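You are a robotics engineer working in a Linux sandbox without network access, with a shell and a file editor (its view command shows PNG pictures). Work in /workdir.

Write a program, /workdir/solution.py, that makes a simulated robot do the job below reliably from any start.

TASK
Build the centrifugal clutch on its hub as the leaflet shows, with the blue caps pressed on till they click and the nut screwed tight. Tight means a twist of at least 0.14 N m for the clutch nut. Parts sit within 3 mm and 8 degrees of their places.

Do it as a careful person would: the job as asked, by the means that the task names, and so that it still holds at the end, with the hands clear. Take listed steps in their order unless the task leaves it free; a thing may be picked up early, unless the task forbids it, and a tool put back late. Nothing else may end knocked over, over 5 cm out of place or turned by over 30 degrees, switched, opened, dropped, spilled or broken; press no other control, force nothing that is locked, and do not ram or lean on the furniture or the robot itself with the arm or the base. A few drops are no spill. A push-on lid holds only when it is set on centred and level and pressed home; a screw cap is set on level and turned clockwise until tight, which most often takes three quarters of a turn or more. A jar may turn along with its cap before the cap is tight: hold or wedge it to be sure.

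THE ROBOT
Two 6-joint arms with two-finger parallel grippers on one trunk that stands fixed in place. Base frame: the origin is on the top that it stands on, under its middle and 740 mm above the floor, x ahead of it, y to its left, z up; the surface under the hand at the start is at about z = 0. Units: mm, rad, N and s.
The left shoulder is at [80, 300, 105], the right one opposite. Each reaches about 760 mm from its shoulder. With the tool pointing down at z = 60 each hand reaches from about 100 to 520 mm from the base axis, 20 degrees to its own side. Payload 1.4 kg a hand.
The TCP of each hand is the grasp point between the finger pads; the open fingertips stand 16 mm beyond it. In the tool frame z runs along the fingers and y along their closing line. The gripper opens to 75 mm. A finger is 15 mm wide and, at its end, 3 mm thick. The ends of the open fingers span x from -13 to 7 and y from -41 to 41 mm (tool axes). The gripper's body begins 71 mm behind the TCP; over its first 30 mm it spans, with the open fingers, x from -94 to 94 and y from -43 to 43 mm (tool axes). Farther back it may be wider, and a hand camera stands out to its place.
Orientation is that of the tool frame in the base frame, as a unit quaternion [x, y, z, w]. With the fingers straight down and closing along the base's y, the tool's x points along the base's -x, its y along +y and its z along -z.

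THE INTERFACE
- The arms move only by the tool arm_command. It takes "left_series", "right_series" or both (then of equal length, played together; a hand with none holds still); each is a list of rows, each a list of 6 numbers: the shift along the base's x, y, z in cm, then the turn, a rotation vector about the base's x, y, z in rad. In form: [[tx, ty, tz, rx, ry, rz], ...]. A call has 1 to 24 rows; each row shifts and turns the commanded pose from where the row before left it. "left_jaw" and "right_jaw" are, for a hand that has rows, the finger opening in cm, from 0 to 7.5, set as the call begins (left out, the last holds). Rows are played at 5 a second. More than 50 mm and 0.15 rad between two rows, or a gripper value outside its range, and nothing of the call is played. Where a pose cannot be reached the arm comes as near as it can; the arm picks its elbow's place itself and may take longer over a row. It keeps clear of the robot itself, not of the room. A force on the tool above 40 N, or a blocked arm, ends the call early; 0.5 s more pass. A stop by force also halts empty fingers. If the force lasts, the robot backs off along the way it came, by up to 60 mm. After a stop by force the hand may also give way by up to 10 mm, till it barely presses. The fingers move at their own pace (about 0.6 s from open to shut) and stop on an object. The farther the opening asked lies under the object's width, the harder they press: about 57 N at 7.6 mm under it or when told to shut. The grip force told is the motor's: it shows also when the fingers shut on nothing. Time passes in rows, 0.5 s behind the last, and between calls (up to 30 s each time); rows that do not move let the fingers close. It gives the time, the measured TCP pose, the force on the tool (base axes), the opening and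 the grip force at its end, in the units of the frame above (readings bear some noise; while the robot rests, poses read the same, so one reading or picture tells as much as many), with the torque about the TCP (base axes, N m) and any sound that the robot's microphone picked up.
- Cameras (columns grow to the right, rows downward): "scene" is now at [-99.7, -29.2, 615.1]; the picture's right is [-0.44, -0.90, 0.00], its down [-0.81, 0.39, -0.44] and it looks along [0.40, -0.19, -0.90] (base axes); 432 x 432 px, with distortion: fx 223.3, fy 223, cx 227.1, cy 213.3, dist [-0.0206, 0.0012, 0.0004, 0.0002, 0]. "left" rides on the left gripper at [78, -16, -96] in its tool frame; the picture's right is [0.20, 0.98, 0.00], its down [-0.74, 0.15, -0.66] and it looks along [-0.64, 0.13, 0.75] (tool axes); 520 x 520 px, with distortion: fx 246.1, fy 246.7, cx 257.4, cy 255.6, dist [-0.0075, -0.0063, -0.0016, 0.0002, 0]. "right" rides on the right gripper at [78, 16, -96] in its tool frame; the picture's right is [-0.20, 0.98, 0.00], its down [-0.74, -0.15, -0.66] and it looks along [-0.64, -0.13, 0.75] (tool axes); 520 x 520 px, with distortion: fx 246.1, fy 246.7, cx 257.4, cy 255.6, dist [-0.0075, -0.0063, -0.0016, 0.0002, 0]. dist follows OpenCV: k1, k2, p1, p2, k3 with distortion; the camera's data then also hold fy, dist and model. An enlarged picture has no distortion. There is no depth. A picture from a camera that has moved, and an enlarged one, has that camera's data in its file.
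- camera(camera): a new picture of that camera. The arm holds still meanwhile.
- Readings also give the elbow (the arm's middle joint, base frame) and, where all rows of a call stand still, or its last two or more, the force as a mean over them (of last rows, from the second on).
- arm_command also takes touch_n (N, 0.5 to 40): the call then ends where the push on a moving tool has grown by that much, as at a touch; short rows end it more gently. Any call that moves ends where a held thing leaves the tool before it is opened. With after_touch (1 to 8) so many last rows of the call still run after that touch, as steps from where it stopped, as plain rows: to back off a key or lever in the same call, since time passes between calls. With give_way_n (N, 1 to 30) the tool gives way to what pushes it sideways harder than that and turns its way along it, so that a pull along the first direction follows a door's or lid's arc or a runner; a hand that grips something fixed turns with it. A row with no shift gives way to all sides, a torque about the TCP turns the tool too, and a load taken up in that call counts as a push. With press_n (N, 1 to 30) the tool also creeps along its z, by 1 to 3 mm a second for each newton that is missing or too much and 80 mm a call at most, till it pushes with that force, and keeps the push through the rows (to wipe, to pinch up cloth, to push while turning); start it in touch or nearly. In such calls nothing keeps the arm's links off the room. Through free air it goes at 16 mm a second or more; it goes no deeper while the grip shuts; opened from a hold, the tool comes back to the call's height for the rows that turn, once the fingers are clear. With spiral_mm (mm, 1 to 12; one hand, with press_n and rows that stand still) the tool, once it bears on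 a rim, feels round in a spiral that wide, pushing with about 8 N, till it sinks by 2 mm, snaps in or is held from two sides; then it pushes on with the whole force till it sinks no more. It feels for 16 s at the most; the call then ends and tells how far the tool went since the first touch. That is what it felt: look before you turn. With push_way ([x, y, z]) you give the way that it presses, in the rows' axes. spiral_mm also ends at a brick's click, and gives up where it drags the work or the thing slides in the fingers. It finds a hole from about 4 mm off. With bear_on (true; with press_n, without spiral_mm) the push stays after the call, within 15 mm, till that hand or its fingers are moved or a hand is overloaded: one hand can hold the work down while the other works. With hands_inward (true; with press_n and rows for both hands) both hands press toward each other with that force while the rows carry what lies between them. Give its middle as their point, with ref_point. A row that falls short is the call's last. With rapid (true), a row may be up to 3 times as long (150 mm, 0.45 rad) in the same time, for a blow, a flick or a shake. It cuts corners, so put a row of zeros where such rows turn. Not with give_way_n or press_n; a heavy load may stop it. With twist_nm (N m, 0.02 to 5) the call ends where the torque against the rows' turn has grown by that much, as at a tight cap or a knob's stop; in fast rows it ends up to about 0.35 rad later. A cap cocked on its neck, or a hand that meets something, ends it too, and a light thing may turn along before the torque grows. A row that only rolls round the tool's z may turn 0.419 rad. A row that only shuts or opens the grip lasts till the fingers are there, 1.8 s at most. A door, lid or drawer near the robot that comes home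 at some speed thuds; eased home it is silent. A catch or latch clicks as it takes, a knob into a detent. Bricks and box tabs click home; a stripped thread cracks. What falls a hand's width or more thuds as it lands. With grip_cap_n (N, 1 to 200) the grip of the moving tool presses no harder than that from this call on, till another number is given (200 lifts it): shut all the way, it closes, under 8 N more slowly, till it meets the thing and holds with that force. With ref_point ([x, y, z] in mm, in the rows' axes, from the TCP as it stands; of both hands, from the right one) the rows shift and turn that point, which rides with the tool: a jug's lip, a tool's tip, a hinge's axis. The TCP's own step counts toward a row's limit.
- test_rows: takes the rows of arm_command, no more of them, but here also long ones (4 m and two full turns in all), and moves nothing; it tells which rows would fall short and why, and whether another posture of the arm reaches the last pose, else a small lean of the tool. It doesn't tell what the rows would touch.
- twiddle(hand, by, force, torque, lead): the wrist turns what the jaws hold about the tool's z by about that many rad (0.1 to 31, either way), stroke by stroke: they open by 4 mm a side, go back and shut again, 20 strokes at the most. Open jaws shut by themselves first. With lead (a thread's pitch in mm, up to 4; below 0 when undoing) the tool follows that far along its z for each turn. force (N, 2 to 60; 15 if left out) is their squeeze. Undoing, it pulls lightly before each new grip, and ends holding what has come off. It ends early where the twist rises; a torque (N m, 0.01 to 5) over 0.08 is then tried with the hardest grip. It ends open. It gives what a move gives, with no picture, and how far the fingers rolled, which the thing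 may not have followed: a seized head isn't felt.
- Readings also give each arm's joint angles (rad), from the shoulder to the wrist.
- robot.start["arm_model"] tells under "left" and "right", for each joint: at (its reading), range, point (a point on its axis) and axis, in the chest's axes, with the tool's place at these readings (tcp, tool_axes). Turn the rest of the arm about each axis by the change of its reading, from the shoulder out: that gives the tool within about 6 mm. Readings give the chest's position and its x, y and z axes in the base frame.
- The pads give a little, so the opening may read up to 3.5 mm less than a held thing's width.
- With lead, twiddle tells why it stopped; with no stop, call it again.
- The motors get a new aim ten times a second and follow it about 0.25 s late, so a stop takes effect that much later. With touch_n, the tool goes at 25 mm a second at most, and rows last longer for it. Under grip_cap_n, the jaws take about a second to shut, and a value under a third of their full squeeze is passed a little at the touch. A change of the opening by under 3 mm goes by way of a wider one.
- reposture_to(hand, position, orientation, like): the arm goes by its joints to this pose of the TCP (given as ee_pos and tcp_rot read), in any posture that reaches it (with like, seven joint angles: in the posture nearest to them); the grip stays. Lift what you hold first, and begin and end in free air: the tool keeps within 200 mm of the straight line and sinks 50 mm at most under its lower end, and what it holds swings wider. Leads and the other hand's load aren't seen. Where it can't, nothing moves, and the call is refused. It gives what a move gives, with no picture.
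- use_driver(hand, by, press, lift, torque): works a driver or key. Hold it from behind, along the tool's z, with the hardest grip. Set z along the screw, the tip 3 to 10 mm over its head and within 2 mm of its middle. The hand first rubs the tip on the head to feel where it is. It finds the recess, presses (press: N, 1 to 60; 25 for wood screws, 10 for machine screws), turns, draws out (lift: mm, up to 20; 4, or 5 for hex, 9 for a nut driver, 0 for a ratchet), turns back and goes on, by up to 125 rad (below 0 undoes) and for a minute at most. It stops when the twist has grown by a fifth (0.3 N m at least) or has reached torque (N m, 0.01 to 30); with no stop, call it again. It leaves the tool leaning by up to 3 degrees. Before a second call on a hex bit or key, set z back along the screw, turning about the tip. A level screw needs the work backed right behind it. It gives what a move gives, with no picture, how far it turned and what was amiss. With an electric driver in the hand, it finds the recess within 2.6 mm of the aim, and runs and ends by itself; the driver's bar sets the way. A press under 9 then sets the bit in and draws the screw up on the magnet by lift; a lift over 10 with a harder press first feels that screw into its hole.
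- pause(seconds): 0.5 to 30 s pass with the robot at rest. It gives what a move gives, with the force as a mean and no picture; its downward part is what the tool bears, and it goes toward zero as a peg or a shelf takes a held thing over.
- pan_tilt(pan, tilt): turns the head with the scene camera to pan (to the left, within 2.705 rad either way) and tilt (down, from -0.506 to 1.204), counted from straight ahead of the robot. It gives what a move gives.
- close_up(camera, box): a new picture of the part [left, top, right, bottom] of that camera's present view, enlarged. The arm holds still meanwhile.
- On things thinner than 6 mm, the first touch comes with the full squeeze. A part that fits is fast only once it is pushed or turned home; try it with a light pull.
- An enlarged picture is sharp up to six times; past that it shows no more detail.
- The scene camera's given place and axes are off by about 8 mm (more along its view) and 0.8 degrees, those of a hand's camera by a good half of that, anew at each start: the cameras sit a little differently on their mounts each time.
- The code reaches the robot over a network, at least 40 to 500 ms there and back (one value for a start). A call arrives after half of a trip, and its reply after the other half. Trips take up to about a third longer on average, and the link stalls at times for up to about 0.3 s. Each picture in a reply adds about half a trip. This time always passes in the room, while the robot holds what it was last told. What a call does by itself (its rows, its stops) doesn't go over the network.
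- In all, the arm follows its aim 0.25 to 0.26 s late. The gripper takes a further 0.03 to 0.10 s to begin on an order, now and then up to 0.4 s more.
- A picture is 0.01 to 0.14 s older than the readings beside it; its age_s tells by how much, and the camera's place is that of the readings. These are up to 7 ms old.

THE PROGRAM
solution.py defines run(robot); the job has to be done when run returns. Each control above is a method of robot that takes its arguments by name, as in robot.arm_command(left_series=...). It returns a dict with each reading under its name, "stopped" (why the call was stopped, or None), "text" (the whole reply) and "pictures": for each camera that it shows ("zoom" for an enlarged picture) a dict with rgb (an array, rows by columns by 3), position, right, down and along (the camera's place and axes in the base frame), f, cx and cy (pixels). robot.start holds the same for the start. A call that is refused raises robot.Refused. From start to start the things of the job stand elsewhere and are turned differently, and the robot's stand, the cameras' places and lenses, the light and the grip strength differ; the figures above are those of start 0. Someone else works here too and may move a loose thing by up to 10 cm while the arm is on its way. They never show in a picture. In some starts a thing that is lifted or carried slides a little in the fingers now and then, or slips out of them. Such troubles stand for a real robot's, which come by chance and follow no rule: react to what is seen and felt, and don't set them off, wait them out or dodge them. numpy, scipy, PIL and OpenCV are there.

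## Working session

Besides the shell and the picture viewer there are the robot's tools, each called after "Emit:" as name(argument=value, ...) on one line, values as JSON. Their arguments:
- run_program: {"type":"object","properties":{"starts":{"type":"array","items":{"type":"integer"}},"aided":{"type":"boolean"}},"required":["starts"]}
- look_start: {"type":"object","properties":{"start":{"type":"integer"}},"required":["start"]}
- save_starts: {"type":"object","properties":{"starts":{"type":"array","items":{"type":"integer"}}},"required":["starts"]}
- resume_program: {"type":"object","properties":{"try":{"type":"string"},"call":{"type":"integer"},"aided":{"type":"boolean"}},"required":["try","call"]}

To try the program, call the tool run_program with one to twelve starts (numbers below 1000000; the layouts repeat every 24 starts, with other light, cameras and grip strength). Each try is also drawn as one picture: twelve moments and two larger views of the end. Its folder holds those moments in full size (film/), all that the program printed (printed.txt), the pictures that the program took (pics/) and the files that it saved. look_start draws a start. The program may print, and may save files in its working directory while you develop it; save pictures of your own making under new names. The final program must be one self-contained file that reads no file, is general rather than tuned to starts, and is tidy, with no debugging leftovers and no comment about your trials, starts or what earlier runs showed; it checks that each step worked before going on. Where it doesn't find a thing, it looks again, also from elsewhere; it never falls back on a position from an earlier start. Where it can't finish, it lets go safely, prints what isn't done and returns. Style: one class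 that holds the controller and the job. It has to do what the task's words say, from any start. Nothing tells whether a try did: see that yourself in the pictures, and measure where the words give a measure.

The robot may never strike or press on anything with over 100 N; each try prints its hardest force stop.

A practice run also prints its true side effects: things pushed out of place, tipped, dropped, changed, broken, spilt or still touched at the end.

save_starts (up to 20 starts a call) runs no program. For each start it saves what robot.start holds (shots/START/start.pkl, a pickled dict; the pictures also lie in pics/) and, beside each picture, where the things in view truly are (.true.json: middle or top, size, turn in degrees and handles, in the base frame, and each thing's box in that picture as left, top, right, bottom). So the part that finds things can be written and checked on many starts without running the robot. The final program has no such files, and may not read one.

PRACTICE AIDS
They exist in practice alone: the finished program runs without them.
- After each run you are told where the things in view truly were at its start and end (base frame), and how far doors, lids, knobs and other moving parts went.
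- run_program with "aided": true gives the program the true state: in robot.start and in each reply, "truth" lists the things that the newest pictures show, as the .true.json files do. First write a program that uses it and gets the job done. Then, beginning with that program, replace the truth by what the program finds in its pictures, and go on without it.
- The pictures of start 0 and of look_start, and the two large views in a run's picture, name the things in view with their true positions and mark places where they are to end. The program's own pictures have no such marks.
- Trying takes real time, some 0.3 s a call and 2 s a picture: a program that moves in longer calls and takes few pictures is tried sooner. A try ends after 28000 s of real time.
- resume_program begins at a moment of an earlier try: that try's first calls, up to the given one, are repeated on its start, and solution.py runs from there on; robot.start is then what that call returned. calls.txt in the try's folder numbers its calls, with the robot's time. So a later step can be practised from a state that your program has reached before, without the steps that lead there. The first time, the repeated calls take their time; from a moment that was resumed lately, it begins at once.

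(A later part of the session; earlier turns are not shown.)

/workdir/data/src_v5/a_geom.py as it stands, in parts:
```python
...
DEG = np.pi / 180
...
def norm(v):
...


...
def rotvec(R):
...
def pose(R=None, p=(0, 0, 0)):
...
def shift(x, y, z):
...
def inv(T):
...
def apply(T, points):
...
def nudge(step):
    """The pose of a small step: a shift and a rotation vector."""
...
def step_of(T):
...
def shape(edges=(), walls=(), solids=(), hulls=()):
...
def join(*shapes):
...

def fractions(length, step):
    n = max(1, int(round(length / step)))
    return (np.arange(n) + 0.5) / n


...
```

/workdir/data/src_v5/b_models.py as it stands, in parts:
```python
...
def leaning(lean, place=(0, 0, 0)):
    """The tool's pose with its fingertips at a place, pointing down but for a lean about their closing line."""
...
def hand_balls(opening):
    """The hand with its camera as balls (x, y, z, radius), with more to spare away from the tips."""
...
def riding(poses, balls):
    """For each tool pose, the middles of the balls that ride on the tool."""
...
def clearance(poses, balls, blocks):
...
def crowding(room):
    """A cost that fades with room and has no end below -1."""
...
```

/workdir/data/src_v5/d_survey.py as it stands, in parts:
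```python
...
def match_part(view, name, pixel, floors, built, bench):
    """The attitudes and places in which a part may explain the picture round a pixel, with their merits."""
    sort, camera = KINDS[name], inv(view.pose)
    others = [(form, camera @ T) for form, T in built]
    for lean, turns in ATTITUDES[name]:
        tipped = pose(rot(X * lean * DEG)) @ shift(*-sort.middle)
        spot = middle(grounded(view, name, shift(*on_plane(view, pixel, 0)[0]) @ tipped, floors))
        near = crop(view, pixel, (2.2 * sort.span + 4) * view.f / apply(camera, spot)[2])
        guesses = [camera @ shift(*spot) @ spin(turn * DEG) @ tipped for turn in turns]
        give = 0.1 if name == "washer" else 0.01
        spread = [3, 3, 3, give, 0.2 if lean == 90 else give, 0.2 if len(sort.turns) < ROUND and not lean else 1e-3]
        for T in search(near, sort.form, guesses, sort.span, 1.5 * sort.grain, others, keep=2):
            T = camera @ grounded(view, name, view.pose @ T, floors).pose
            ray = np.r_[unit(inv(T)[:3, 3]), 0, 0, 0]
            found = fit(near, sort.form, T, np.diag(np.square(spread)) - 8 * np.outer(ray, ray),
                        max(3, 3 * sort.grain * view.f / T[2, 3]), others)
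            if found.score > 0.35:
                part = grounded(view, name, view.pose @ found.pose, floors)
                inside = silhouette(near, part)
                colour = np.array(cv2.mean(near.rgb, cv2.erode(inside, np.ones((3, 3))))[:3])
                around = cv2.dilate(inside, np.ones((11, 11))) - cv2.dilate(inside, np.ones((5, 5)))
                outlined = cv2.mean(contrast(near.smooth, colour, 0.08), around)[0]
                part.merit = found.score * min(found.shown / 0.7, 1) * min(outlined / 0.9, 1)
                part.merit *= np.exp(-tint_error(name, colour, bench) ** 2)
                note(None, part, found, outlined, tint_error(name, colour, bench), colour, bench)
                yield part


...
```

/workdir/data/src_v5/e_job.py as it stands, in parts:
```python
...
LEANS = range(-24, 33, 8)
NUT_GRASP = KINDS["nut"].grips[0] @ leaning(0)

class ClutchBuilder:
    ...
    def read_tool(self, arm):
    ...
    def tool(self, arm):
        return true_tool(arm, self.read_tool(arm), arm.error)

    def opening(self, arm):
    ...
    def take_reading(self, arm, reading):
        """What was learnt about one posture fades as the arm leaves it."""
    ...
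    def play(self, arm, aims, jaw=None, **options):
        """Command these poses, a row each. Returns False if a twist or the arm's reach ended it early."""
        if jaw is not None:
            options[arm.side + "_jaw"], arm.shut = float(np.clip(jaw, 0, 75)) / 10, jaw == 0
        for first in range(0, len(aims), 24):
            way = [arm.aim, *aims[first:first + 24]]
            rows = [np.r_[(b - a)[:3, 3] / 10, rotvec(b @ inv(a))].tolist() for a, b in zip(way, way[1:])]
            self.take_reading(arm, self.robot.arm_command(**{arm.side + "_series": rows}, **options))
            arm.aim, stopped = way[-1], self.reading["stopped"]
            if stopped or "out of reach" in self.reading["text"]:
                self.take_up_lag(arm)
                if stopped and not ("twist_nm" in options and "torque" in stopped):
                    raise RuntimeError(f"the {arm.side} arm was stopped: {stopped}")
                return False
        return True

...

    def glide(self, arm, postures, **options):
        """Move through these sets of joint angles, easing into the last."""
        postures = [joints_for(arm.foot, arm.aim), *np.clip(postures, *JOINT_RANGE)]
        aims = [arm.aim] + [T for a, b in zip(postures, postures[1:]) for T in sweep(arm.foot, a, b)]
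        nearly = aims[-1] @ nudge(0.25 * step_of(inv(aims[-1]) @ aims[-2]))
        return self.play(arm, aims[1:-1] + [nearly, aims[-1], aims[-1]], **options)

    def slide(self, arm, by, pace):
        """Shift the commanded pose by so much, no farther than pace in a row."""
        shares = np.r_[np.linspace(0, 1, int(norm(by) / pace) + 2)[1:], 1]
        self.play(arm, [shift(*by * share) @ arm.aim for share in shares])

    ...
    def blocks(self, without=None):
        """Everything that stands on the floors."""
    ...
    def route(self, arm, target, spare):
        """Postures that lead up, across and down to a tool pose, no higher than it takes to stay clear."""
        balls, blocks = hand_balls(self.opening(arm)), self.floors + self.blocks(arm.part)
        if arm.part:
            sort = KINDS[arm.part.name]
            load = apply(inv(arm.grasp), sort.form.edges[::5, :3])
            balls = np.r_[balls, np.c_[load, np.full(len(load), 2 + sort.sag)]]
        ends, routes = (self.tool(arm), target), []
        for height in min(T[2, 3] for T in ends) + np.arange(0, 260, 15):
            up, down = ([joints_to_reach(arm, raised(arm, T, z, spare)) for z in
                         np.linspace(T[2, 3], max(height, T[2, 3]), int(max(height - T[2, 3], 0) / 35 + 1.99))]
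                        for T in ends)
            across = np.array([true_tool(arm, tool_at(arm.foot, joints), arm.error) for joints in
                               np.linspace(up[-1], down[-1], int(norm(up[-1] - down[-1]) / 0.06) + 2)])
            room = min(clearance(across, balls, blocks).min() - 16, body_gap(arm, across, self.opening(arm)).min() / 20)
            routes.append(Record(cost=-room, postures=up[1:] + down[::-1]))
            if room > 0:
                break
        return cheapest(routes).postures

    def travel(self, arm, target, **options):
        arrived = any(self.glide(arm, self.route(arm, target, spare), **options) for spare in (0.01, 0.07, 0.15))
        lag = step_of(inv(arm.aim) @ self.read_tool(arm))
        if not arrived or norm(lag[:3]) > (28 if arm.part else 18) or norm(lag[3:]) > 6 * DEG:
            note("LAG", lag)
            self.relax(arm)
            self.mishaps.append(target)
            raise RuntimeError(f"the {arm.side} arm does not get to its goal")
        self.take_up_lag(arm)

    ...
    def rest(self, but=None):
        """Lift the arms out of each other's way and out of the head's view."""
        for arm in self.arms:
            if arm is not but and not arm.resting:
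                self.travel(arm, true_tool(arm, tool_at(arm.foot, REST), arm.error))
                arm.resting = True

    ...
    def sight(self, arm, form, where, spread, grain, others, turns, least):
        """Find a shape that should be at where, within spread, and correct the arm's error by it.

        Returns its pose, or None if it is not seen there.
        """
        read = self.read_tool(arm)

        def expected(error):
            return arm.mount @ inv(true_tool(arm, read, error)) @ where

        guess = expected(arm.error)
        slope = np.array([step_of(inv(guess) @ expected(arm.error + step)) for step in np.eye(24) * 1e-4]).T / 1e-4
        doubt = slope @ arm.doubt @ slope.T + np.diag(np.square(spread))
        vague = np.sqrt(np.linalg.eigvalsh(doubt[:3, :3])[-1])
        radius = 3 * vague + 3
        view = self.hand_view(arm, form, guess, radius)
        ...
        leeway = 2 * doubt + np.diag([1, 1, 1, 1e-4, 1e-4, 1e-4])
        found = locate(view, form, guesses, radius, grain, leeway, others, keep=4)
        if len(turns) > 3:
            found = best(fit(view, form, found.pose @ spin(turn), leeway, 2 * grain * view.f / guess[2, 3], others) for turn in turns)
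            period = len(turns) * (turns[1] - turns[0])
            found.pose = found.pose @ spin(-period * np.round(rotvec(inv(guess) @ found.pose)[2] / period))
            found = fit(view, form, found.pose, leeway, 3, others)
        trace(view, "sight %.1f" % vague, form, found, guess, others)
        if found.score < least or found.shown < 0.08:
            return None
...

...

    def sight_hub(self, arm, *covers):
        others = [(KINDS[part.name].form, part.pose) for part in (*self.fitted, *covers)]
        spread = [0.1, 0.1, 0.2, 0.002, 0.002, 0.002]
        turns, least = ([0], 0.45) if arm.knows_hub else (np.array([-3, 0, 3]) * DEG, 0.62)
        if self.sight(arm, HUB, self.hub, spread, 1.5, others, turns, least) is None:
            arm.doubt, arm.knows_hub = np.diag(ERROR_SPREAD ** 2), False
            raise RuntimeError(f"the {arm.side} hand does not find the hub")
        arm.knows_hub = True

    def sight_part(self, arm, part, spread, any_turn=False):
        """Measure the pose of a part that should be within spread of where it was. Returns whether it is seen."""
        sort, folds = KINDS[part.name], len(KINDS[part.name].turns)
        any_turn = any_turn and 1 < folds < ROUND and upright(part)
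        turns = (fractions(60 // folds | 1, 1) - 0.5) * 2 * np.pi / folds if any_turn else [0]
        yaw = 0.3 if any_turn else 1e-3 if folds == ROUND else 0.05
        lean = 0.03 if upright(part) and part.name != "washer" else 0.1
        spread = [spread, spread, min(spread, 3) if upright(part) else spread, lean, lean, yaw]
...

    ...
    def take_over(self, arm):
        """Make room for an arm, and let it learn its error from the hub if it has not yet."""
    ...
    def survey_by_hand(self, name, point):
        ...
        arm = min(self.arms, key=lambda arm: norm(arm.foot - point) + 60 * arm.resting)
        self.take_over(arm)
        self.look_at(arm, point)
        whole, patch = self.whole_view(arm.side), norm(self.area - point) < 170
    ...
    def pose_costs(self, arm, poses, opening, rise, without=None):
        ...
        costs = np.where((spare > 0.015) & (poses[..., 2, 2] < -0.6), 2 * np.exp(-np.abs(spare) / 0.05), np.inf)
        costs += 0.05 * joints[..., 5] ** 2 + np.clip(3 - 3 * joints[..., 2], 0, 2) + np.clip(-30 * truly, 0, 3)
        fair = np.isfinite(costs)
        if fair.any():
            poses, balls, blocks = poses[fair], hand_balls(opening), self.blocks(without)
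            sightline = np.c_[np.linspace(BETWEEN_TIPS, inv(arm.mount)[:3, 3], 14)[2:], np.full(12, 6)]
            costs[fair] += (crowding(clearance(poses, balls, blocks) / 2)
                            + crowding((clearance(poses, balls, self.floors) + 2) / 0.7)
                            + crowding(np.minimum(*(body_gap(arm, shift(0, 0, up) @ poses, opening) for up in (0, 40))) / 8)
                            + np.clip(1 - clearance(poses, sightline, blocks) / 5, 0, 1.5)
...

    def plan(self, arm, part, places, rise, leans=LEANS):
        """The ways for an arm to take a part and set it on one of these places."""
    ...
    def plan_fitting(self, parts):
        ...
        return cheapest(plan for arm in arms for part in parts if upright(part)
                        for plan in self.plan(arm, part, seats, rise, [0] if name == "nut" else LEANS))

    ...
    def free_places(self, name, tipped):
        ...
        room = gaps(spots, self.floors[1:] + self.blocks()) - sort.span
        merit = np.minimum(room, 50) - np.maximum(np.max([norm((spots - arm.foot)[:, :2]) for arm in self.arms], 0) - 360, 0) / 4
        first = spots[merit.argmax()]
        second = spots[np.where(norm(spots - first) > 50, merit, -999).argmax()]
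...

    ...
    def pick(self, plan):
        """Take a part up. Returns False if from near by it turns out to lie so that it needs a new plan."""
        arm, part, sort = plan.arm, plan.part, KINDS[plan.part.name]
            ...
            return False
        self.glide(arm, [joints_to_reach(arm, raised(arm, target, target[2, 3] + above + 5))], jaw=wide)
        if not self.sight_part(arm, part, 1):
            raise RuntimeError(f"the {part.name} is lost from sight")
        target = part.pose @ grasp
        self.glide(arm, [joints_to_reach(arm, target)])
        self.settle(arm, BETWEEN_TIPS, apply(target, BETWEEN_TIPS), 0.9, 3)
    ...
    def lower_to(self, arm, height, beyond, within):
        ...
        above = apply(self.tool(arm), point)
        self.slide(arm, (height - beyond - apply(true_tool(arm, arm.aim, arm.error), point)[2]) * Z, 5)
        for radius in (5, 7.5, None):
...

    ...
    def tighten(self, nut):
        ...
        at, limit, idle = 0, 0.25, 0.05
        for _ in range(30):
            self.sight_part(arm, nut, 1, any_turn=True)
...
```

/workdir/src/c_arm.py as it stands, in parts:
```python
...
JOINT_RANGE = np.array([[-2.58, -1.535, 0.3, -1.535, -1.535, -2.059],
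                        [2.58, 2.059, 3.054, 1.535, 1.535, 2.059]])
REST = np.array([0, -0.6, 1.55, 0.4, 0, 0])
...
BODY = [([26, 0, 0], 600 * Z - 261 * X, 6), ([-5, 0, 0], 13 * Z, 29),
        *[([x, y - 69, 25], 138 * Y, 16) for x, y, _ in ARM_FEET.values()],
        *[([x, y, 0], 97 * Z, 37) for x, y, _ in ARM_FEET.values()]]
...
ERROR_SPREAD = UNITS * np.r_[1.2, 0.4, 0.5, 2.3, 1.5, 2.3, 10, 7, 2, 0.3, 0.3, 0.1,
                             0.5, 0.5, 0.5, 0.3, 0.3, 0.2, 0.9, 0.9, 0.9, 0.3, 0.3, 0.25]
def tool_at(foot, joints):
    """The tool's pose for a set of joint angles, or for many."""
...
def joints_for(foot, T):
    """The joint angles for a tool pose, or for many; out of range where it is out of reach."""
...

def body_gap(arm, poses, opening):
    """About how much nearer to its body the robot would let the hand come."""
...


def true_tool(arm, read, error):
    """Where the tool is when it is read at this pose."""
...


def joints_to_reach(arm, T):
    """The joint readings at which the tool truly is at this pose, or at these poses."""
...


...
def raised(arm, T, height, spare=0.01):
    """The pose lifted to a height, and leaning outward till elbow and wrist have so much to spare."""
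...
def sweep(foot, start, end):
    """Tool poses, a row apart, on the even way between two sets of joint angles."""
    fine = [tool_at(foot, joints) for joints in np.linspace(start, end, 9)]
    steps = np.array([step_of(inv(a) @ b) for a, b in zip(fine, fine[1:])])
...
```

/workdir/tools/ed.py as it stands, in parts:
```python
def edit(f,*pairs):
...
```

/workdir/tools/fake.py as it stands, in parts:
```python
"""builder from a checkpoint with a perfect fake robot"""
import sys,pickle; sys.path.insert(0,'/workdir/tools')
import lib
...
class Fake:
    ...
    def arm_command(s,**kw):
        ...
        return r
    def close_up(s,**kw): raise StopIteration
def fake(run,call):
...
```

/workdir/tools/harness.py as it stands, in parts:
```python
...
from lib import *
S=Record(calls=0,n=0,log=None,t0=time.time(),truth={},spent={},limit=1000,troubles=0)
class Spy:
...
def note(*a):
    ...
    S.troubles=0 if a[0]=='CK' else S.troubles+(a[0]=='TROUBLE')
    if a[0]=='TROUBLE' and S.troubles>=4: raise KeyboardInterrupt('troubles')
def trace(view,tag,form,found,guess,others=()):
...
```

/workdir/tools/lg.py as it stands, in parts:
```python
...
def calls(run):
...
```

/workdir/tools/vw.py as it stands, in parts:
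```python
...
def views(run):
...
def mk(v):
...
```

```bash
cd /workdir && cat > /tmp/e.py <<'E'
import sys; sys.path.insert(0,'/workdir/tools')
from ed import edit
edit('src/c_arm.py',
('def body_gap(','def true_tool'),'''def body_gap(arm, joints, opening):
    """About how much nearer to its body the robot would let the hand come, for each set of joint angles."""
    balls = np.array([[91, -19 * np.sign(arm.foot[1]), -91, 36], [-45, 0, -176, 70]] +
                     [[x, side * y, z, radius] for side in (-1, 1) for x, y, z, radius in
                      ([-73, 25, -57, 52], [-8, 25, -57, 52], [-16, opening / 2, -20, 56], [0, opening / 2, 8, 44])])
    points, least = riding(tool_at(arm.foot, joints), balls), np.inf
    shoulder, elbow = (tool_at(arm.foot, joints[..., :count])[..., None, :3, 3] for count in (1, 2))
    for start, run, radius in [*BODY, (shoulder, elbow - shoulder, 20)]:
        along = np.clip(((points - start) * run).sum(-1) / norm(run) ** 2, 0, 1)[..., None]
        least = np.minimum(least, norm(points - start - along * run) - radius - balls[:, 3])
    return least.min(-1)


''',
('def true_tool(','def joints_to_reach'),'''def true_tool(arm, joints, error):
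    """Where the tool is when the joints are read at these angles."""
    joints = joints + error[:6] + [arm.play, 0, 0, 0, 0, 0]
    return shift(*arm.foot) @ nudge(error[6:12]) @ tool_at(np.zeros(3), joints) @ nudge(error[12:18] + error[18:])


''',
('    fine = [tool_at(',None),'''    fine = tool_at(foot, np.linspace(start, end, 9))
    steps = np.array([step_of(inv(a) @ b) for a, b in zip(fine, fine[1:])])
    rows = int(8 * max(norm(steps[:, :3]).max() / 42, norm(steps[:, 3:]).max() / 0.135)) + 1
    return list(tool_at(foot, np.linspace(start, end, rows + 1)[1:]))


def rows_along(way):
    """The rows of a command that lead from each of these poses to the next."""
    return [np.r_[(b - a)[:3, 3] / 10, rotvec(b @ inv(a))].tolist() for a, b in zip(way, way[1:])]
''')
edit('src/a_geom.py',
'def fractions(length','''def lifted(form, z):
    solids = [Record(**{**vars(solid), "z0": solid.z0 + z, "z1": solid.z1 + z}) for solid in form.solids]
    return shape(form.edges + [0, 0, z, 0, 0, 0], form.walls + [0, 0, 0, z, 0], solids)


def fractions(length''')
edit('src/d_survey.py',
'''give = 0.1 if name == "washer" else 0.01''','''give = 0.1 if name == "washer" else 0.04 if sort.span > 30 else 0.01''')
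edit('src/e_job.py',
'NUT_GRASP = KINDS["nut"].grips[0] @ leaning(0)','NUT_LEAN = 7\nNUT_GRASP = KINDS["nut"].grips[0] @ leaning(NUT_LEAN * DEG)',
'[0] if name == "nut" else LEANS','[NUT_LEAN] if name == "nut" else LEANS',
'return true_tool(arm, self.read_tool(arm), arm.error)','return true_tool(arm, joints_for(arm.foot, self.read_tool(arm)), arm.error)',
'''            rows = [np.r_[(b - a)[:3, 3] / 10, rotvec(b @ inv(a))].tolist() for a, b in zip(way, way[1:])]
            self.take_reading(arm, self.robot.arm_command(**{arm.side + "_series": rows}, **options))
''','''            self.take_reading(arm, self.robot.arm_command(**{arm.side + "_series": rows_along(way)}, **options))
''',
('    def glide(','    def slide('),'''    def way_through(self, arm, postures):
        """Poses, a row apart, from the commanded one through these sets of joint angles."""
        postures = [joints_for(arm.foot, arm.aim), *np.clip(postures, *JOINT_RANGE)]
        return np.array([arm.aim] + [T for a, b in zip(postures, postures[1:]) for T in sweep(arm.foot, a, b)])

    def is_allowed(self, arm, postures):
        """Whether the robot would go this way. It is asked where the way leads near its body."""
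        way = self.way_through(arm, postures)
        if body_gap(arm, joints_for(arm.foot, way), self.opening(arm)).min() > 35:
            return True
        rows = rows_along(way[np.linspace(0, len(way) - 1, min(len(way), 25)).round().astype(int)])
        return "fall short" not in self.robot.test_rows(**{arm.side + "_series": rows})["text"]

    def glide(self, arm, postures, **options):
        """Move through these sets of joint angles, easing into the last."""
        way = self.way_through(arm, postures)
        nearly = way[-1] @ nudge(0.25 * step_of(inv(way[-1]) @ way[-2]))
        return self.play(arm, [*way[1:-1], nearly, way[-1], way[-1]], **options)

''',
('            across = np.array([true_tool(','        lag = step_of(inv(arm.aim)'),'''            across = np.linspace(up[-1], down[-1], int(norm(up[-1] - down[-1]) / 0.06) + 2)
            room = min(clearance(true_tool(arm, across, arm.error), balls, blocks).min() - 16,
                       body_gap(arm, across, self.opening(arm)).min() / 20 - 0.5)
            routes.append(Record(cost=-room, postures=up[1:] + down[::-1]))
            if room > 0 and self.is_allowed(arm, routes[-1].postures):
                return routes[-1].postures
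        routes = [route.postures for route in sorted(routes, key=lambda route: route.cost)[:5]]
        return next((postures for postures in routes if self.is_allowed(arm, postures)), routes[0])

    def travel(self, arm, target, **options):
        arrived = any(self.glide(arm, self.route(arm, target, spare), **options) for spare in (0.01, 0.07, 0.15))
''',
'true_tool(arm, tool_at(arm.foot, REST), arm.error)','true_tool(arm, REST, arm.error)',
'''        read = self.read_tool(arm)

        def expected''','''        read = joints_for(arm.foot, self.read_tool(arm))

        def expected''',
('    def sight_hub(','    def sight_part('),'''    def sight_hub(self, arm, *covers):
        """Correct the arm's error by the hub. A first, wide search also goes by the large parts on it."""
        form, others = HUB, []
        for part in (*self.fitted, *covers):
            if part.name in ("plate", "drum") and not arm.knows_hub:
                form = join(form, lifted(KINDS[part.name].form, part.pose[2, 3]))
            else:
                others.append((KINDS[part.name].form, part.pose))
        spread = [0.1, 0.1, 0.2, 0.002, 0.002, 0.002]
        turns, least = ([0], 0.45) if arm.knows_hub else (np.array([-3, 0, 3]) * DEG, 0.6)
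        if self.sight(arm, form, self.hub, spread, 1.5, others, turns, least) is None:
            arm.doubt, arm.knows_hub = np.diag(ERROR_SPREAD ** 2), False
            raise RuntimeError(f"the {arm.side} hand does not find the hub")
        arm.knows_hub = True

''',
'found.shown < 0.08','found.shown < (0.03 if form is HUB else 0.12)',
'''            poses, balls, blocks = poses[fair], hand_balls(opening), self.blocks(without)
''','''            poses, balls, blocks = poses[fair], hand_balls(opening), self.blocks(without)
            postures = np.array([joints[fair], joints_to_reach(arm, shift(0, 0, 40) @ poses)])
''',
'crowding(np.minimum(*(body_gap(arm, shift(0, 0, up) @ poses, opening) for up in (0, 40))) / 8)','crowding(body_gap(arm, postures, opening).min(0) / 8)',
'''        merit = np.minimum(room, 50) - np.maximum(np.max([norm((spots - arm.foot)[:, :2]) for arm in self.arms], 0) - 360, 0) / 4
''','''        stretch = np.max([norm((spots - arm.foot)[:, :2]) for arm in self.arms], 0)
        merit = np.minimum(room, 50) - np.maximum(stretch - 360, 0) / 4 - 500 * (room < 12)
''',
'apply(true_tool(arm, arm.aim, arm.error), point)[2]) * Z, 5)','apply(true_tool(arm, joints_for(arm.foot, arm.aim), arm.error), point)[2]) * Z, 5)',
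'''        self.glide(arm, [joints_to_reach(arm, raised(arm, target, target[2, 3] + above + 5))], jaw=wide)
''','''        self.glide(arm, [joints_to_reach(arm, raised(arm, target, target[2, 3] + above + 5))], jaw=wide)
        if not self.is_allowed(arm, [joints_to_reach(arm, target)]):
            self.mishaps.append(target)
            return False
''',
'for _ in range(30):','for _ in range(40):',
)
E
python3 /tmp/e.py; grep -n "true_tool\|body_gap" src/*.py tools/fake.py tools/plantest.py tools/offline.py tools/harness.py; grep -h "sight" runs/04[67]*/trace.txt | awk '$5<0.2{print $5}' | sort | uniq -c
```

```text
src/c_arm.py:60:def body_gap(arm, joints, opening):
src/c_arm.py:73:def true_tool(arm, joints, error):
src/e_job.py:43:        return true_tool(arm, joints_for(arm.foot, self.read_tool(arm)), arm.error)
src/e_job.py:91:        if body_gap(arm, joints_for(arm.foot, way), self.opening(arm)).min() > 35:
src/e_job.py:133:            room = min(clearance(true_tool(arm, across, arm.error), balls, blocks).min() - 16,
src/e_job.py:134:                       body_gap(arm, across, self.opening(arm)).min() / 20 - 0.5)
src/e_job.py:159:                self.travel(arm, true_tool(arm, REST, arm.error))
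src/e_job.py:207:            return arm.mount @ inv(true_tool(arm, read, error)) @ where
src/e_job.py:235:        return true_tool(arm, read, arm.error) @ inv(arm.mount) @ found.pose
src/e_job.py:476:                            + crowding(body_gap(arm, postures, opening).min(0) / 8)
src/e_job.py:612:        self.slide(arm, (height - beyond - apply(true_tool(arm, joints_for(arm.foot, arm.aim), arm.error), point)[2]) * Z, 5)
tools/fake.py:24:        print(side[0],A[:3,3].round(0),joints_for(a.foot,A),joints_for(a.foot,true_tool(a,A,a.error)),'%.0f'%body_gap(a,A,b.opening(a)))
      1 0.06
      3 0.07
      1 0.08
      3 0.09
      2 0.10
     11 0.11
     19 0.12
     13 0.13
      5 0.14
     10 0.15
     17 0.16
     35 0.17
     14 0.18
      8 0.19
```

```bash
cd /workdir && cat > /tmp/e.py <<'E'
import sys; sys.path.insert(0,'/workdir/tools')
from ed import edit
edit('src/e_job.py','(0.03 if form is HUB else 0.12)','(0.03 if form is HUB else 0.08)',
'np.clip(-30 * truly, 0, 3)','np.clip(-60 * truly, 0, 6)',
'''        self.take_over(arm)
        grasp, wide''','''        informed = arm.knows_hub
        self.take_over(arm)
        if not informed:
            return False
        grasp, wide''',
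'''Returns False if from near by it turns out to lie so that it needs a new plan.''','''Returns False if what the hand learns on its way calls for a new plan.''')
edit('tools/harness.py','limit=1000','limit=1400','S.troubles>=4','S.troubles>=5')
edit('tools/fake.py',"joints_for(a.foot,true_tool(a,A,a.error)),'%.0f'%body_gap(a,A,","joints_for(a.foot,true_tool(a,joints_for(a.foot,A),a.error)),'%.0f'%body_gap(a,joints_for(a.foot,A),",
"    def close_up(s","    def test_rows(s,**kw): print('test_rows'); return {'text':''}\n    def close_up(s")
E
python3 /tmp/e.py; cat tools/vw.py tools/cl.py tools/hdet.py tools/plantest.py tools/offline.py
```

```text
import lib,subprocess
from lib import *
def views(run):
    d=subprocess.check_output(['/workdir/tools/tr.sh',run]).decode().strip(); out={}
    with open(d+'/views.pkl','rb') as f:
        while True:
            try: v=pickle.load(f)
            except EOFError: break
            out[v['call']]=v
    return out
def mk(v):
    L=v['lens']; w=make_view(dict(rgb=cv2.imdecode(v['jpg'],1),f=L[0,0],fy=L[1,1],cx=L[0,2],cy=L[1,2],right=X,down=Y,along=Z,position=np.zeros(3)))
    if 'mask' in v: w.masked=cv2.imdecode(v['mask'],0)
    return w
"""re-run match_part on saved close views: cl.py run:call ..."""
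from det import *
ims=[]
for a in sys.argv[1:]:
    r,c=a.split(':'); d='runs/'+r; m,p=pickle.load(open(f'{d}/cl{c}.pkl','rb')); m.smooth=cv2.GaussianBlur(np.float32(m.rgb),(0,0),.8)
    ck=pickle.load(open(glob.glob(d+'/ck*')[0],'rb')); f=sorted(match_part(m,p.name,project(m,apply(inv(m.pose),middle(p))),ck['floors'],[(JIG,ck['hub'])],np.median(m.rgb,(0,1))),key=lambda q:-q.merit)
    print(a,['%.2f t%d %s'%(q.found.score,tipping(q.pose),(inv(m.pose@q.found.pose)@q.pose)[:3,3].round(1)) for q in f])
    T=f[0].found.pose; n=crop(m,project(m,apply(T,KINDS[p.name].middle)),1.5*KINDS[p.name].span*m.f/T[2,3]); k=480/len(n.rgb); im=cv2.resize(n.rgb[...,::-1],(480,480),interpolation=cv2.INTER_CUBIC)
    for u in visible_edges(n,KINDS[p.name].form,T)[1]: cv2.circle(im,tuple(np.round(((u+.5)*k-.5)*8).astype(int)),8,(0,255,0),-1,cv2.LINE_AA,3)
    ims.append(im)
ims+=[ims[0]*0]*(-len(ims)%4); cv2.imwrite('view/m.png',np.vstack([np.hstack(ims[i:i+4]) for i in range(0,len(ims),4)]))
"""re-run find_parts on saved hand views: hdet.py run name calls..."""
from det import *
d=glob.glob('runs/'+sys.argv[1]+'*')[0]; name=sys.argv[2]
for c in map(int,sys.argv[3:]):
    m,hub,_=level(f'{d}/sv{c}.pkl'); k=max(x for x in [int(f.split('/ck')[1][:-4]) for f in glob.glob(d+'/ck*')] if x<=c)
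    b=ClutchBuilder.__new__(ClutchBuilder); b.__dict__=pickle.load(open(f'{d}/ck{k}.pkl','rb'))
    clutch = solid_blocks(SPINDLE, b.hub) + [each for part in b.fitted for each in part_blocks(part)]
    patch=b.area[norm((b.area-m.pose[:3,3])[:,:2])<260]; t0=time.time()
    f=find_parts(m,{name:3},patch,b.floors+[e for e in clutch if e[3]>=14],b.built(JIG),b.bench_colour(m))
    print(c,'%.0fs'%(time.time()-t0),['%.2f(%.2f %.2f %.2f) t%d %s'%(p.merit,p.found.score,p.found.shown,p.ring,angle_between(p.pose[:3,2],Z)/DEG,middle(p).astype(int)) for p in f[:3]])
    f=[p for p in f if middle(p)[2]<45]
    if f:
        p=f[0]; T=inv(m.pose)@p.pose; n=crop(m,project(m,apply(T,KINDS[name].middle)),2.5*KINDS[name].span*m.f/T[2,3]); k=480/len(n.rgb); im=cv2.resize(n.rgb[...,::-1],(480,480),interpolation=cv2.INTER_CUBIC)
        for u in visible_edges(n,KINDS[name].form,p.found.pose)[1]: cv2.circle(im,tuple(np.round(((u+.5)*k-.5)*8).astype(int)),8,(0,255,0),-1,cv2.LINE_AA,3)
        cv2.putText(im,'%d %.2f %.1fpx/mm'%(c,p.merit,m.f/T[2,3]),(3,470),0,.6,(0,255,255),2); ims=globals().get('ims',[])+[im]
ims+=[ims[0]*0]*(-len(ims)%4); cv2.imwrite('view/m.png',np.vstack([np.hstack(ims[i:i+4]) for i in range(0,len(ims),4)]))
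from offline import *
import time,multiprocessing
cv2.setNumThreads(1)
lib.note=lambda *a:None
def job(s):
    t0=time.time(); b=builder(s%24)
    hub,off,parts,leaf=pickle.load(open('data/found%d.pkl'%s,'rb'))
    b.hub=hub; b.floors,b.fixtures=jig_blocks(hub); sc=scenery_blocks(leaf,hub); b.fixtures+=sc
    tr=b.loose; b.loose=[]
    for t in tr:
        c=[p for p in parts if p.name==t.name and norm((middle(p)-middle(t)-off)[:2])<10]
        t.pose=shift(*off[:2],0)@t.pose
        b.loose.append(c[0] if c else t)
    o=['%d hub %d,%d stroke %d/%d:'%(s,*hub[:2,3],*[len(b.stroke(a)) for a in b.arms])]
    for name,step in STEPS.items():
        while b.free_seats(name):
            ps=[p for p in b.loose if p.name==name]
            d=b.plan_fitting(ps); plan=d if d.cost<4 else cheapest([d,b.plan_relay(ps,0),b.plan_relay(ps,90)])
            if plan.cost==np.inf:
                o.append('%s NONE'%name); plan=Record(part=ps[0],index=0,place=hub@step.seats[b.free_seats(name)[0]]); d=plan
            elif plan is not d:
                o.append('%s%s relay %s %.1f<%.1f'%(name,'%d>%d'%(tipping(plan.part.pose),tipping(plan.place)),plan.arm.side[0],plan.cost,d.cost)); b.relays+=upright(plan.part); plan.part.pose=plan.place; continue
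            else: o.append(plan.arm.side[0] if d.cost<4 else '%s %s %.1f'%(name,plan.arm.side[0],d.cost))
            b.relays=0; b.loose=[p for p in b.loose if p is not plan.part]; b.fitted.append(Record(name=name,pose=plan.place,seat=b.free_seats(name)[plan.index]))
    print(' '.join(o),'%.0fs'%(time.time()-t0),flush=True)
if __name__=='__main__': multiprocessing.Pool(2).map(job,[int(a) for a in sys.argv[1:]] or [s for s in range(24) if s!=4],1)
from lib import *
import lib
TRUTH=pickle.load(open('/workdir/data/truth.pkl','rb')); HUBS=pickle.load(open('/workdir/data/hubobs.pkl','rb'))
def tpose(t):
    k=t['kind']; T=shift(*t['centre'])@spin(t['yaw']*DEG)
    if k=='shoe': return T@shift(-21.21,-26.57,-8)@spin(13.4*DEG)
    return T@shift(0,0,-round(KINDS[k].height/2+.01+.4*(k=='plate')))@spin(30*DEG*(k=='nut'))
def builder(s):
    b=ClutchBuilder(Record(start=pickle.load(open(f'/workdir/shots/{s}/start.pkl','rb'))))
    b.hub=on_bench(HUBS[s]['W']@spin(-HUBS[s]['phase']-BASE_YAW)); b.floors,b.fixtures=jig_blocks(b.hub); sc=scenery_blocks(b.hub@spin(BASE_YAW)@shift(215,0,0),b.hub); b.fixtures+=sc; b.area=work_area(b.hub,sc)
    b.loose=[Record(name=t['kind'],pose=tpose(t),tilt=t['tilt']) for t in TRUTH[s] if t['kind'] in KINDS]
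    return b
```

```bash
cd /workdir && nproc; sed -i 's/b.hub=hub; b.floors/b.area=None; b.hub=hub; b.floors/; s/b.fixtures+=sc$/b.fixtures+=sc; b.area=work_area(hub,sc)/' tools/plantest.py; (cd tools && cd .. && PYTHONPATH=tools timeout 500 python3 tools/plantest.py > /tmp/plan.txt 2>&1 &) ; cat > /tmp/a.py <<'E'
import sys; sys.path.insert(0,'/workdir/tools')
from fake import *
from vw import views,mk
from lg import calls
lib.trace=lambda view,tag,form,found,guess,others=():print(tag,found.score,found.shown,step_of(inv(guess)@found.pose)/UNITS[6:12])
b=fake('047_start123',452); V=views('047_start123')
b.reading=[r for c,kw,r in calls('047_start123') if c==454][0]
b.hand_view=lambda *a:mk(V[455])
b.sight_hub(b.arms[1]); print(b.arms[1].error/UNITS)
E
python3 /tmp/a.py; head -30 tools/det.py; PYTHONPATH=tools python3 tools/hdet.py 047_start112 drum 552 558 567 575 582 589 610
```

```text
2
sight 21.7 0.7669358476991356 0.7605633802816901 [ 6.6   7.97  8.63  0.53 -1.16 -2.68]
[-0.2   0.81  0.45  0.86 -1.04 -2.59  9.48 -4.84 -0.82 -0.05 -0.89 -0.    1.33 -0.03 -0.76 -0.08  0.12 -0.32  0.11 -0.11  0.13 -0.08 -0.03 -0.02]
from offline import *
import time,multiprocessing,os
cv2.setNumThreads(1)
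def level(s):
    if isinstance(s,str) and '/sv' in s:
        m=pickle.load(open(s,'rb')); m.rgb=cv2.imdecode(m.rgb,1); m.smooth=cv2.GaussianBlur(np.float32(m.rgb),(0,0),.8); m.masked=cv2.dilate(cv2.erode(np.uint8(m.rgb.max(-1)<3),np.ones((21,21))),np.ones((29,29)))
        return m,pickle.load(open(glob.glob(os.path.dirname(s)+'/ck*.pkl')[0],'rb'))['hub'],1
    if isinstance(s,str):
        m=pickle.load(open(s,'rb'))[0]; m.rgb=cv2.imdecode(m.rgb,1); m.masked=cv2.imdecode(m.masked,0); m.smooth=cv2.GaussianBlur(np.float32(m.rgb),(0,0),.8); r=m.jig
    else:
        m=getmos(s); m.masked=cv2.dilate(cv2.erode(np.uint8(m.rgb.sum(-1)==0),np.ones((21,21))),np.ones((29,29))); r=fit(m,JIG,inv(m.pose)@HUBS[s]['W']@spin(-HUBS[s]['phase']-BASE_YAW),[3,3,3,.01,.01,.01],8)
    W=m.pose@r.pose; hub=shift(*W[:2,3],0)@spin(heading(W[:,0])); m.pose=hub@inv(r.pose); return m,hub,r.score
def one(s):
    t0=time.time(); m,hub,sc=level(s); floors,fix=jig_blocks(hub); area=work_area(hub,scenery_blocks(find_leaflet(m,hub)))
    px=project(m,apply(inv(m.pose),area[gaps(area,floors[1:])>10])); bench=np.median(sample(m.smooth,px[None,in_picture(m,px)])[0],0)
    parts=find_parts(m,{n:len(s.seats) for n,s in STEPS.items()},area,floors,[(JIG,hub)],bench); old=not isinstance(s,str)
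    if isinstance(s,str): s=int(s.split('start')[1].split('/')[0])
    tr=[t for t in TRUTH[s%24] if t['kind'] in KINDS]; C=np.array([middle(Record(name=t['kind'],pose=tpose(t))) for t in tr])
    d=[min((middle(p)-c for c,t in zip(C,tr) if t['kind']==p.name),key=norm) for p in parts if p.merit>.6]; off=np.median(d,0)
    pickle.dump((hub,off,parts,find_leaflet(m,hub)),open('data/found%d.pkl'%s,'wb'))
    used=set(); o=[]
    for t,c in zip(tr,C):
        k=[i for i,p in enumerate(parts) if p.name==t['kind'] and norm((middle(p)-c-off)[:2])<10]
        if not k: o.append('-%s'%t['kind']); continue
        used.add(k[0]); p=parts[k[0]]; tilt=angle_between(p.pose[:3,2],Z)/DEG
        if p.merit<.6 or abs(tilt-t['tilt'])>15: o.append('%s %.2f(%.2f %.2f %.1f) t%d/%d'%(p.name,p.merit,p.found.score,p.ring,p.tint,tilt,t['tilt']))
    f=['%s %.2f t%d'%(p.name,p.merit,angle_between(p.pose[:3,2],Z)/DEG) for i,p in enumerate(parts) if i not in used and p.merit>.55]
    print(s,'%.0fs'%(time.time()-t0),', '.join(o),*(['FALSE:']+f[:1] if f else []),flush=True)
def firsts(): return [min(glob.glob(d+'/sv*.pkl'),key=lambda f:int(f.split('/sv')[1][:-4])) for d in sorted(glob.glob('runs/*')) if glob.glob(d+'/sv[0-9][0-9].pkl')]
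if __name__=='__main__':Traceback (most recent call last):
  File "/workdir/tools/hdet.py", line 2, in <module>
    from det import *
  File "/workdir/tools/det.py", line 1, in <module>
    from offline import *
  File "/workdir/tools/offline.py", line 1, in <module>
    from lib import *
  File "/workdir/tools/lib.py", line 2, in <module>
    for _f in sorted(glob.glob('/workdir/src/[a-z]_*.py')): exec(compile(open(_f).read(),_f,'exec'))
                                                            ~~~~^^^^^^^^^^^^^^^^^^^^^^^^^^^^^^^^^^^^
  File "/workdir/src/a_geom.py", line 11, in <module>
    import cv2
ModuleNotFoundError: No module named 'cv2'
```

```bash
cd /workdir && cat tools/lib.py | head -20; python3 tools/hdet.py 047_start112 drum 552 558 567 575 582 589 610; timeout 500 python3 tools/plantest.py
```

```text
import sys,pickle,glob; sys.path[:0]=['/workdir/tools']
for _f in sorted(glob.glob('/workdir/src/[a-z]_*.py')): exec(compile(open(_f).read(),_f,'exec'))
def note(*a):
    if a[0] is None: a[1].found,a[1].ring,a[1].tint,a[1].colour,a[1].bench=a[2:]
from mont import mont
np.set_printoptions(precision=2,suppress=True,linewidth=200)
def load(f):
    d=pickle.load(open(f,'rb'))
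    for p in d['log']: p['rgb']=cv2.imdecode(p['rgb'],1)
    return d
def draw(view,items,k=1):
    im=cv2.resize(view.rgb[...,::-1].copy(),None,fx=k,fy=k,interpolation=cv2.INTER_CUBIC)
    for i,(form,T) in enumerate(items):
        for u in visible_edges(view,form,T,items[:i]+items[i+1:])[1]:
            cv2.circle(im,tuple(np.round(((u+.5)*k-.5)*8).astype(int)),7,[(0,255,0),(255,0,255),(255,255,0)][i%3],-1,cv2.LINE_AA,3)
    return im
def getmos(s):
    m=pickle.load(open(f'/workdir/data/mos{s}.pkl','rb')); m.smooth=cv2.GaussianBlur(np.float32(m.rgb),(0,0),.8); return m
552 1s []
558 1s ['0.79(0.79 1.00 1.00) t5 [162  16  28]']
567 4s []
575 4s ['0.78(0.79 0.85 1.00) t4 [159  15  28]']
582 4s ['0.83(0.83 0.99 1.00) t4 [159  15  28]']
589 3s []
610 1s ['0.51(0.52 0.85 0.99) t3 [159  15  27]']
1 hub 317,73 stroke 44/0: l l l l l l l l r r l l l bearing l 4.2 r l l 5s
0 hub 312,-136 stroke 0/44: r l r r r r r r shoe r 4.6 r r r r r r washer0>0 relay l 5.2<6.5 r r 10s
3 hub 304,169 stroke 44/0: l l l l l damper l 5.8 l l l l l l l l r l l 5s
2 hub 267,-82 stroke 19/44: l l bush90>0 relay l 2.6<inf r r r r l r shoe r 4.6 r r l r r r l r 13s
5 hub 295,-24 stroke 44/44: l l bush0>0 relay l 4.3<5.1 r r l r l l l r r l l r r l nut0>0 relay l 2.4<inf r 6s
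6 hub 307,-132 stroke 0/45: r l l r r r r r r r r l cap0>0 relay l 2.6<4.1 r bearing r 4.8 r r r 6s
8 hub 324,-78 stroke 0/44: r r r l l damper0>0 relay r 4.2<4.4 r r r shoe0>0 relay r 5.2<inf r r r l r r r r nut0>0 relay l 2.4<inf r 11s
7 hub 307,-73 stroke 0/44: l bush90>0 relay r 2.7<inf r bush90>0 relay l 4.9<inf r r l l l r r r r r r bearing l 5.2 r r nut0>0 relay l 5.9<inf r 14s
10 hub 310,-136 stroke 0/45: r r r r r r r r r r r r cap90>0 relay l 3.6<inf r r r r r 8s
11 hub 294,68 stroke 44/14: l r l l l l l l r r l l l l r l l 5s
9 hub 302,79 stroke 44/0: l l l l l damper90>90 relay l 6.3<inf damper90>0 relay r 3.1<inf l l r l r l l cap180>90 relay r 7.0<inf cap90>0 relay l 3.6<inf l l r l l 19s
13 hub 315,-75 stroke 0/44: r r l r r r r r r r l l l r r washer l 5.5 r 5s
14 hub 271,313 stroke 45/0: l l l l l l l l shoe0>0 relay l 5.6<5.6 l l l l l l l l l 9s
12 hub 310,70 stroke 44/0: l l bush90>0 relay l 3.9<inf r l l l l l shoe0>0 relay r 4.3<inf l l l l cap180>90 relay l 7.2<inf cap90>0 relay r 3.4<inf r l r l l 21s
15 hub 313,-27 stroke 41/44: r l l l r l l r shoe0>0 relay r 4.8<inf l r r l r r r l r 10s
16 hub 314,-146 stroke 0/44: r r l r r l r r shoe r 5.1 r r l cap0>0 relay l 2.8<5.5 r r r r r 10s
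18 hub 305,151 stroke 44/0: l l l l l l l l l l l l l l l l l 5s
17 hub 319,-134 stroke 0/44: r l l r r damper90>0 relay r 3.2<inf r r r r r r l r r r r r 9s
20 hub 315,-33 stroke 37/44: r l l r l l l r r r r l r bearing r 4.3 r r r 6s
21 hub 321,-122 stroke 0/45: r r r r r r r r r r r l r bearing0>0 relay l 5.1<7.1 r r r nut0>0 relay l 2.5<inf r 6s
19 hub 313,-42 stroke 31/44: l l bush90>0 relay l 2.9<inf r l r damper90>90 relay l 6.2<inf damper90>0 relay r 3.1<inf r l r r r r l l r r l r 18s
22 hub 319,-128 stroke 0/44: r r r r l l r shoe r 4.5 shoe0>0 relay r 6.5<inf r r r r r r r r r 14s
23 hub 314,-131 stroke 0/45: r l l r r damper90>0 relay l 4.5<inf r r r shoe0>0 relay l 11.7<inf r r r r r bearing0>0 relay l 5.0<7.1 r r r nut0>0 relay l 2.4<inf r 14s
```

```bash
cd /workdir && awk '$1>=141 && $1<=200' runs/047_start119/trace.txt | grep -v lag | cut -c1-120; awk '$1>=685 && $1<=694' runs/047_start119/trace.txt; python3 tools/lg.py 047_start119 686 693;  awk '$1>=444 && $1<=455' runs/047_start129/trace.txt; python3 tools/lg.py 047_start129 445 454
```

```text
141 sight 2.5 0.73 1.00 [0.0 0.4 0.9 -0.1 -0.0 0.0]
141 INSPECT damper [-0.4 -0.1 0.9] 0.12
141 CK t=227 clock 194.50
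141 PLAN damper 3.29 3.29
144 sight 5.2 0.77 1.00 [-0.0 0.5 1.7 -0.1 -0.4 0.0]
146 sight 1.7 0.77 1.00 [-0.3 0.2 -0.4 0.0 0.4 -0.0]
149 pick damper [-0.7 -0.0 0.5 -0.3 0.2 0.0]
150 grip 10.90 22.90
152 load 0.73 0.54 [1.8 -0.1 2.4 0.0 1.4 0.0]
154 sight 1.4 0.83 0.81 [1.8 -1.0 0.7 -0.2 0.1 0.3]
156 load 0.61 0.57 [0.9 0.0 -0.0 0.4 6.5 -0.0]
157 sight 1.0 0.80 0.71 [-1.0 0.2 0.3 0.1 0.2 -0.0]
159 load 0.65 0.58 [-0.1 0.0 -0.0 0.1 0.2 0.0]
160 sight 1.0 0.86 0.74 [0.0 -0.1 0.1 0.2 0.3 0.0]
164 settled [-0.4 -0.1 -0.6 0.2 0.2 0.0]
165 lowered 48.90 53.86 [-0.7 2.2 1.2] 10.50
166 lowered 48.90 53.60 [-3.6 7.0 -0.6] 10.50
167 lowered 48.90 53.50 [-4.8 9.6 -1.7] 10.50
170 load 0.66 0.58 [0.1 0.1 0.1 0.3 0.1 0.0]
171 sight 1.0 0.83 0.73 [-0.1 0.2 0.6 0.0 0.2 -0.0]
177 settled [-0.7 0.8 -1.1 0.3 0.7 0.1]
178 lowered 48.90 53.71 [0.3 0.2 2.7] 10.50
179 lowered 48.90 53.62 [-2.8 3.9 0.4] 10.50
180 lowered 48.90 53.43 [-3.7 7.9 0.1] 10.50
183 load 0.66 0.57 [-0.0 -0.1 -0.0 -0.5 -0.2 0.0]
184 sight 1.0 0.85 0.75 [-0.7 0.4 -0.1 0.1 0.1 -0.1]
190 settled [0.1 -0.3 1.1 -0.5 -0.2 0.2]
191 lowered 48.90 54.28 [3.3 -4.8 4.6] 10.50
192 lowered 48.90 53.90 [-1.8 3.2 0.3] 10.50
193 lowered 48.90 46.79 [-3.4 9.8 -1.6] 10.50
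194 lowered 39.10 40.73 [2.0 -3.0 2.8] 10.50
198 sight 1.1 0.82 0.74 [-0.1 -0.0 0.6 -0.2 -0.1 -0.1]
199 sight 2.5 0.69 0.95 [-0.1 7.9 0.8 0.4 0.1 0.0]
199 INSPECT damper [5.5 -5.6 0.8] 0.39
199 PLAN damper 1.95 1.95
685 close bearing 0.89 90 -> 0.63 90 0.63 0.95 1.00 0.00
685 SURVEY 4 bearing 0.89Th
685 PLAN bearing inf 5.41
686 lag [-0.0 0.3 1.1 -0.2 -0.1 0.4]
687 sight 5.2 0.85 0.94 [-2.7 -13.5 1.2 1.3 0.2 -0.0]
689 sight 1.8 0.84 0.94 [-0.8 2.3 4.8 -0.7 0.0 0.0]
693 pick bearing [3.9 -2.2 -6.0 1.6 0.9 -0.3]
693 TROUBLE the fingers do not get round the bearing
686 l 17 [ -3.3   7.  -60.2] 3.38 -> [283.2, 260.1, 60.8] [-0.4   0.13  2.23  1.1   0.98  1.05] [0.1, -0.7, 0.5] [0.02, 0.0, -0.01] 33.9
688 l 3 [ -2.5  -0.6 -35.8] 3.38 -> [281.8, 259.1, 25.4] [-0.4   0.19  2.32  0.93  0.99  1.07] [-0.4, -0.7, 1.1] [0.0, 0.02, -0.02] 33.9
690 l 3 [ -0.8  -4.5 -16.3]  -> [282.2, 257.2, 16.4] [-0.4   0.22  2.33  0.89  0.98  1.08] [-2.0, 3.5, 5.3] [0.01, 0.09, -0.08] 34.3
691 l 1 [-2. -2. -4.]  -> [283.0, 257.3, 15.9] [-0.4   0.22  2.34  0.88  0.97  1.08] [1.1, 5.7, 9.0] [0.13, 0.23, -0.16] 33.9
692 l 1 [-2.6 -1.6 -4. ]  -> [282.8, 256.2, 15.9] [-0.4   0.21  2.35  0.86  0.96  1.09] [-1.5, 6.8, 15.3] [0.67, 0.36, -0.22] 33.9
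693 l 1 [-2.5 -0.5 -4. ]  -> [282.3, 255.9, 15.7] [-0.4   0.21  2.35  0.86  0.96  1.09] [2.1, 10.8, 16.5] [1.0, 0.53, -0.54] 33.9
444 CK t=732 clock 574.60
444 PLAN cap inf 6.15
446 lag [-0.9 0.9 0.7 -0.2 0.1 0.1]
447 sight 5.1 0.99 0.22 [-0.2 -0.1 1.0 -3.5 -2.3 -0.0]
448 ends 0.99 0.67
450 sight 1.5 0.96 0.84 [0.2 -0.1 0.9 -1.9 -2.5 -0.0]
454 pick cap [12.3 0.3 -11.4 0.6 2.0 0.0]
454 TROUBLE the fingers do not get round the cap
445 l 24 [ 75.5 -10.6 -49.5]  -> [413.5, 90.5, 53.1] [0.21 0.43 1.83 0.76 0.94 1.81] [2.7, -0.1, 1.1] [0.02, 0.09, 0.01] 3.7
446 l 2 [-0.  -0.  -7.5]  -> [413.6, 91.1, 45.9] [0.2  0.45 1.85 0.73 0.94 1.81] [0.0, 0.0, -0.1] [-0.01, 0.01, 0.0] 3.7
449 l 3 [  1.1  -0.3 -23.2] 2.42 -> [414.3, 90.3, 22.6] [0.19 0.52 1.87 0.66 0.87 1.81] [-0.8, 0.0, 0.4] [0.05, -0.03, -0.02] 23.8
451 l 3 [  0.4   0.  -12.9]  -> [416.3, 89.9, 24.8] [0.17 0.55 1.85 0.68 0.81 1.81] [-4.5, 0.7, 7.9] [0.85, -0.24, 0.39] 23.5
452 l 1 [-0.7  1.3 -4. ]  -> [416.6, 90.8, 24.6] [0.17 0.55 1.85 0.68 0.81 1.81] [-6.2, 0.2, 9.5] [1.1, -0.28, 0.48] 23.5
453 l 1 [-0.9  0.6 -4. ]  -> [416.7, 90.1, 25.7] [0.17 0.55 1.86 0.67 0.81 1.81] [-0.3, 2.3, 10.8] [1.16, 0.29, -0.08] 24.1
454 l 1 [-0.9  1.2 -4. ]  -> [416.8, 90.1, 26.4] [0.17 0.55 1.86 0.67 0.79 1.81] [-3.0, 0.6, 13.5] [1.52, 0.29, -0.01] 24.1
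```

```bash
cd /workdir && python3 tools/mont.py 4 450 runs/047_start119/t0{146,152,156,159,199,685,687,689}.jpg runs/047_start129/t0{447,450,479,482}.jpg
```

```text
(no output)
```

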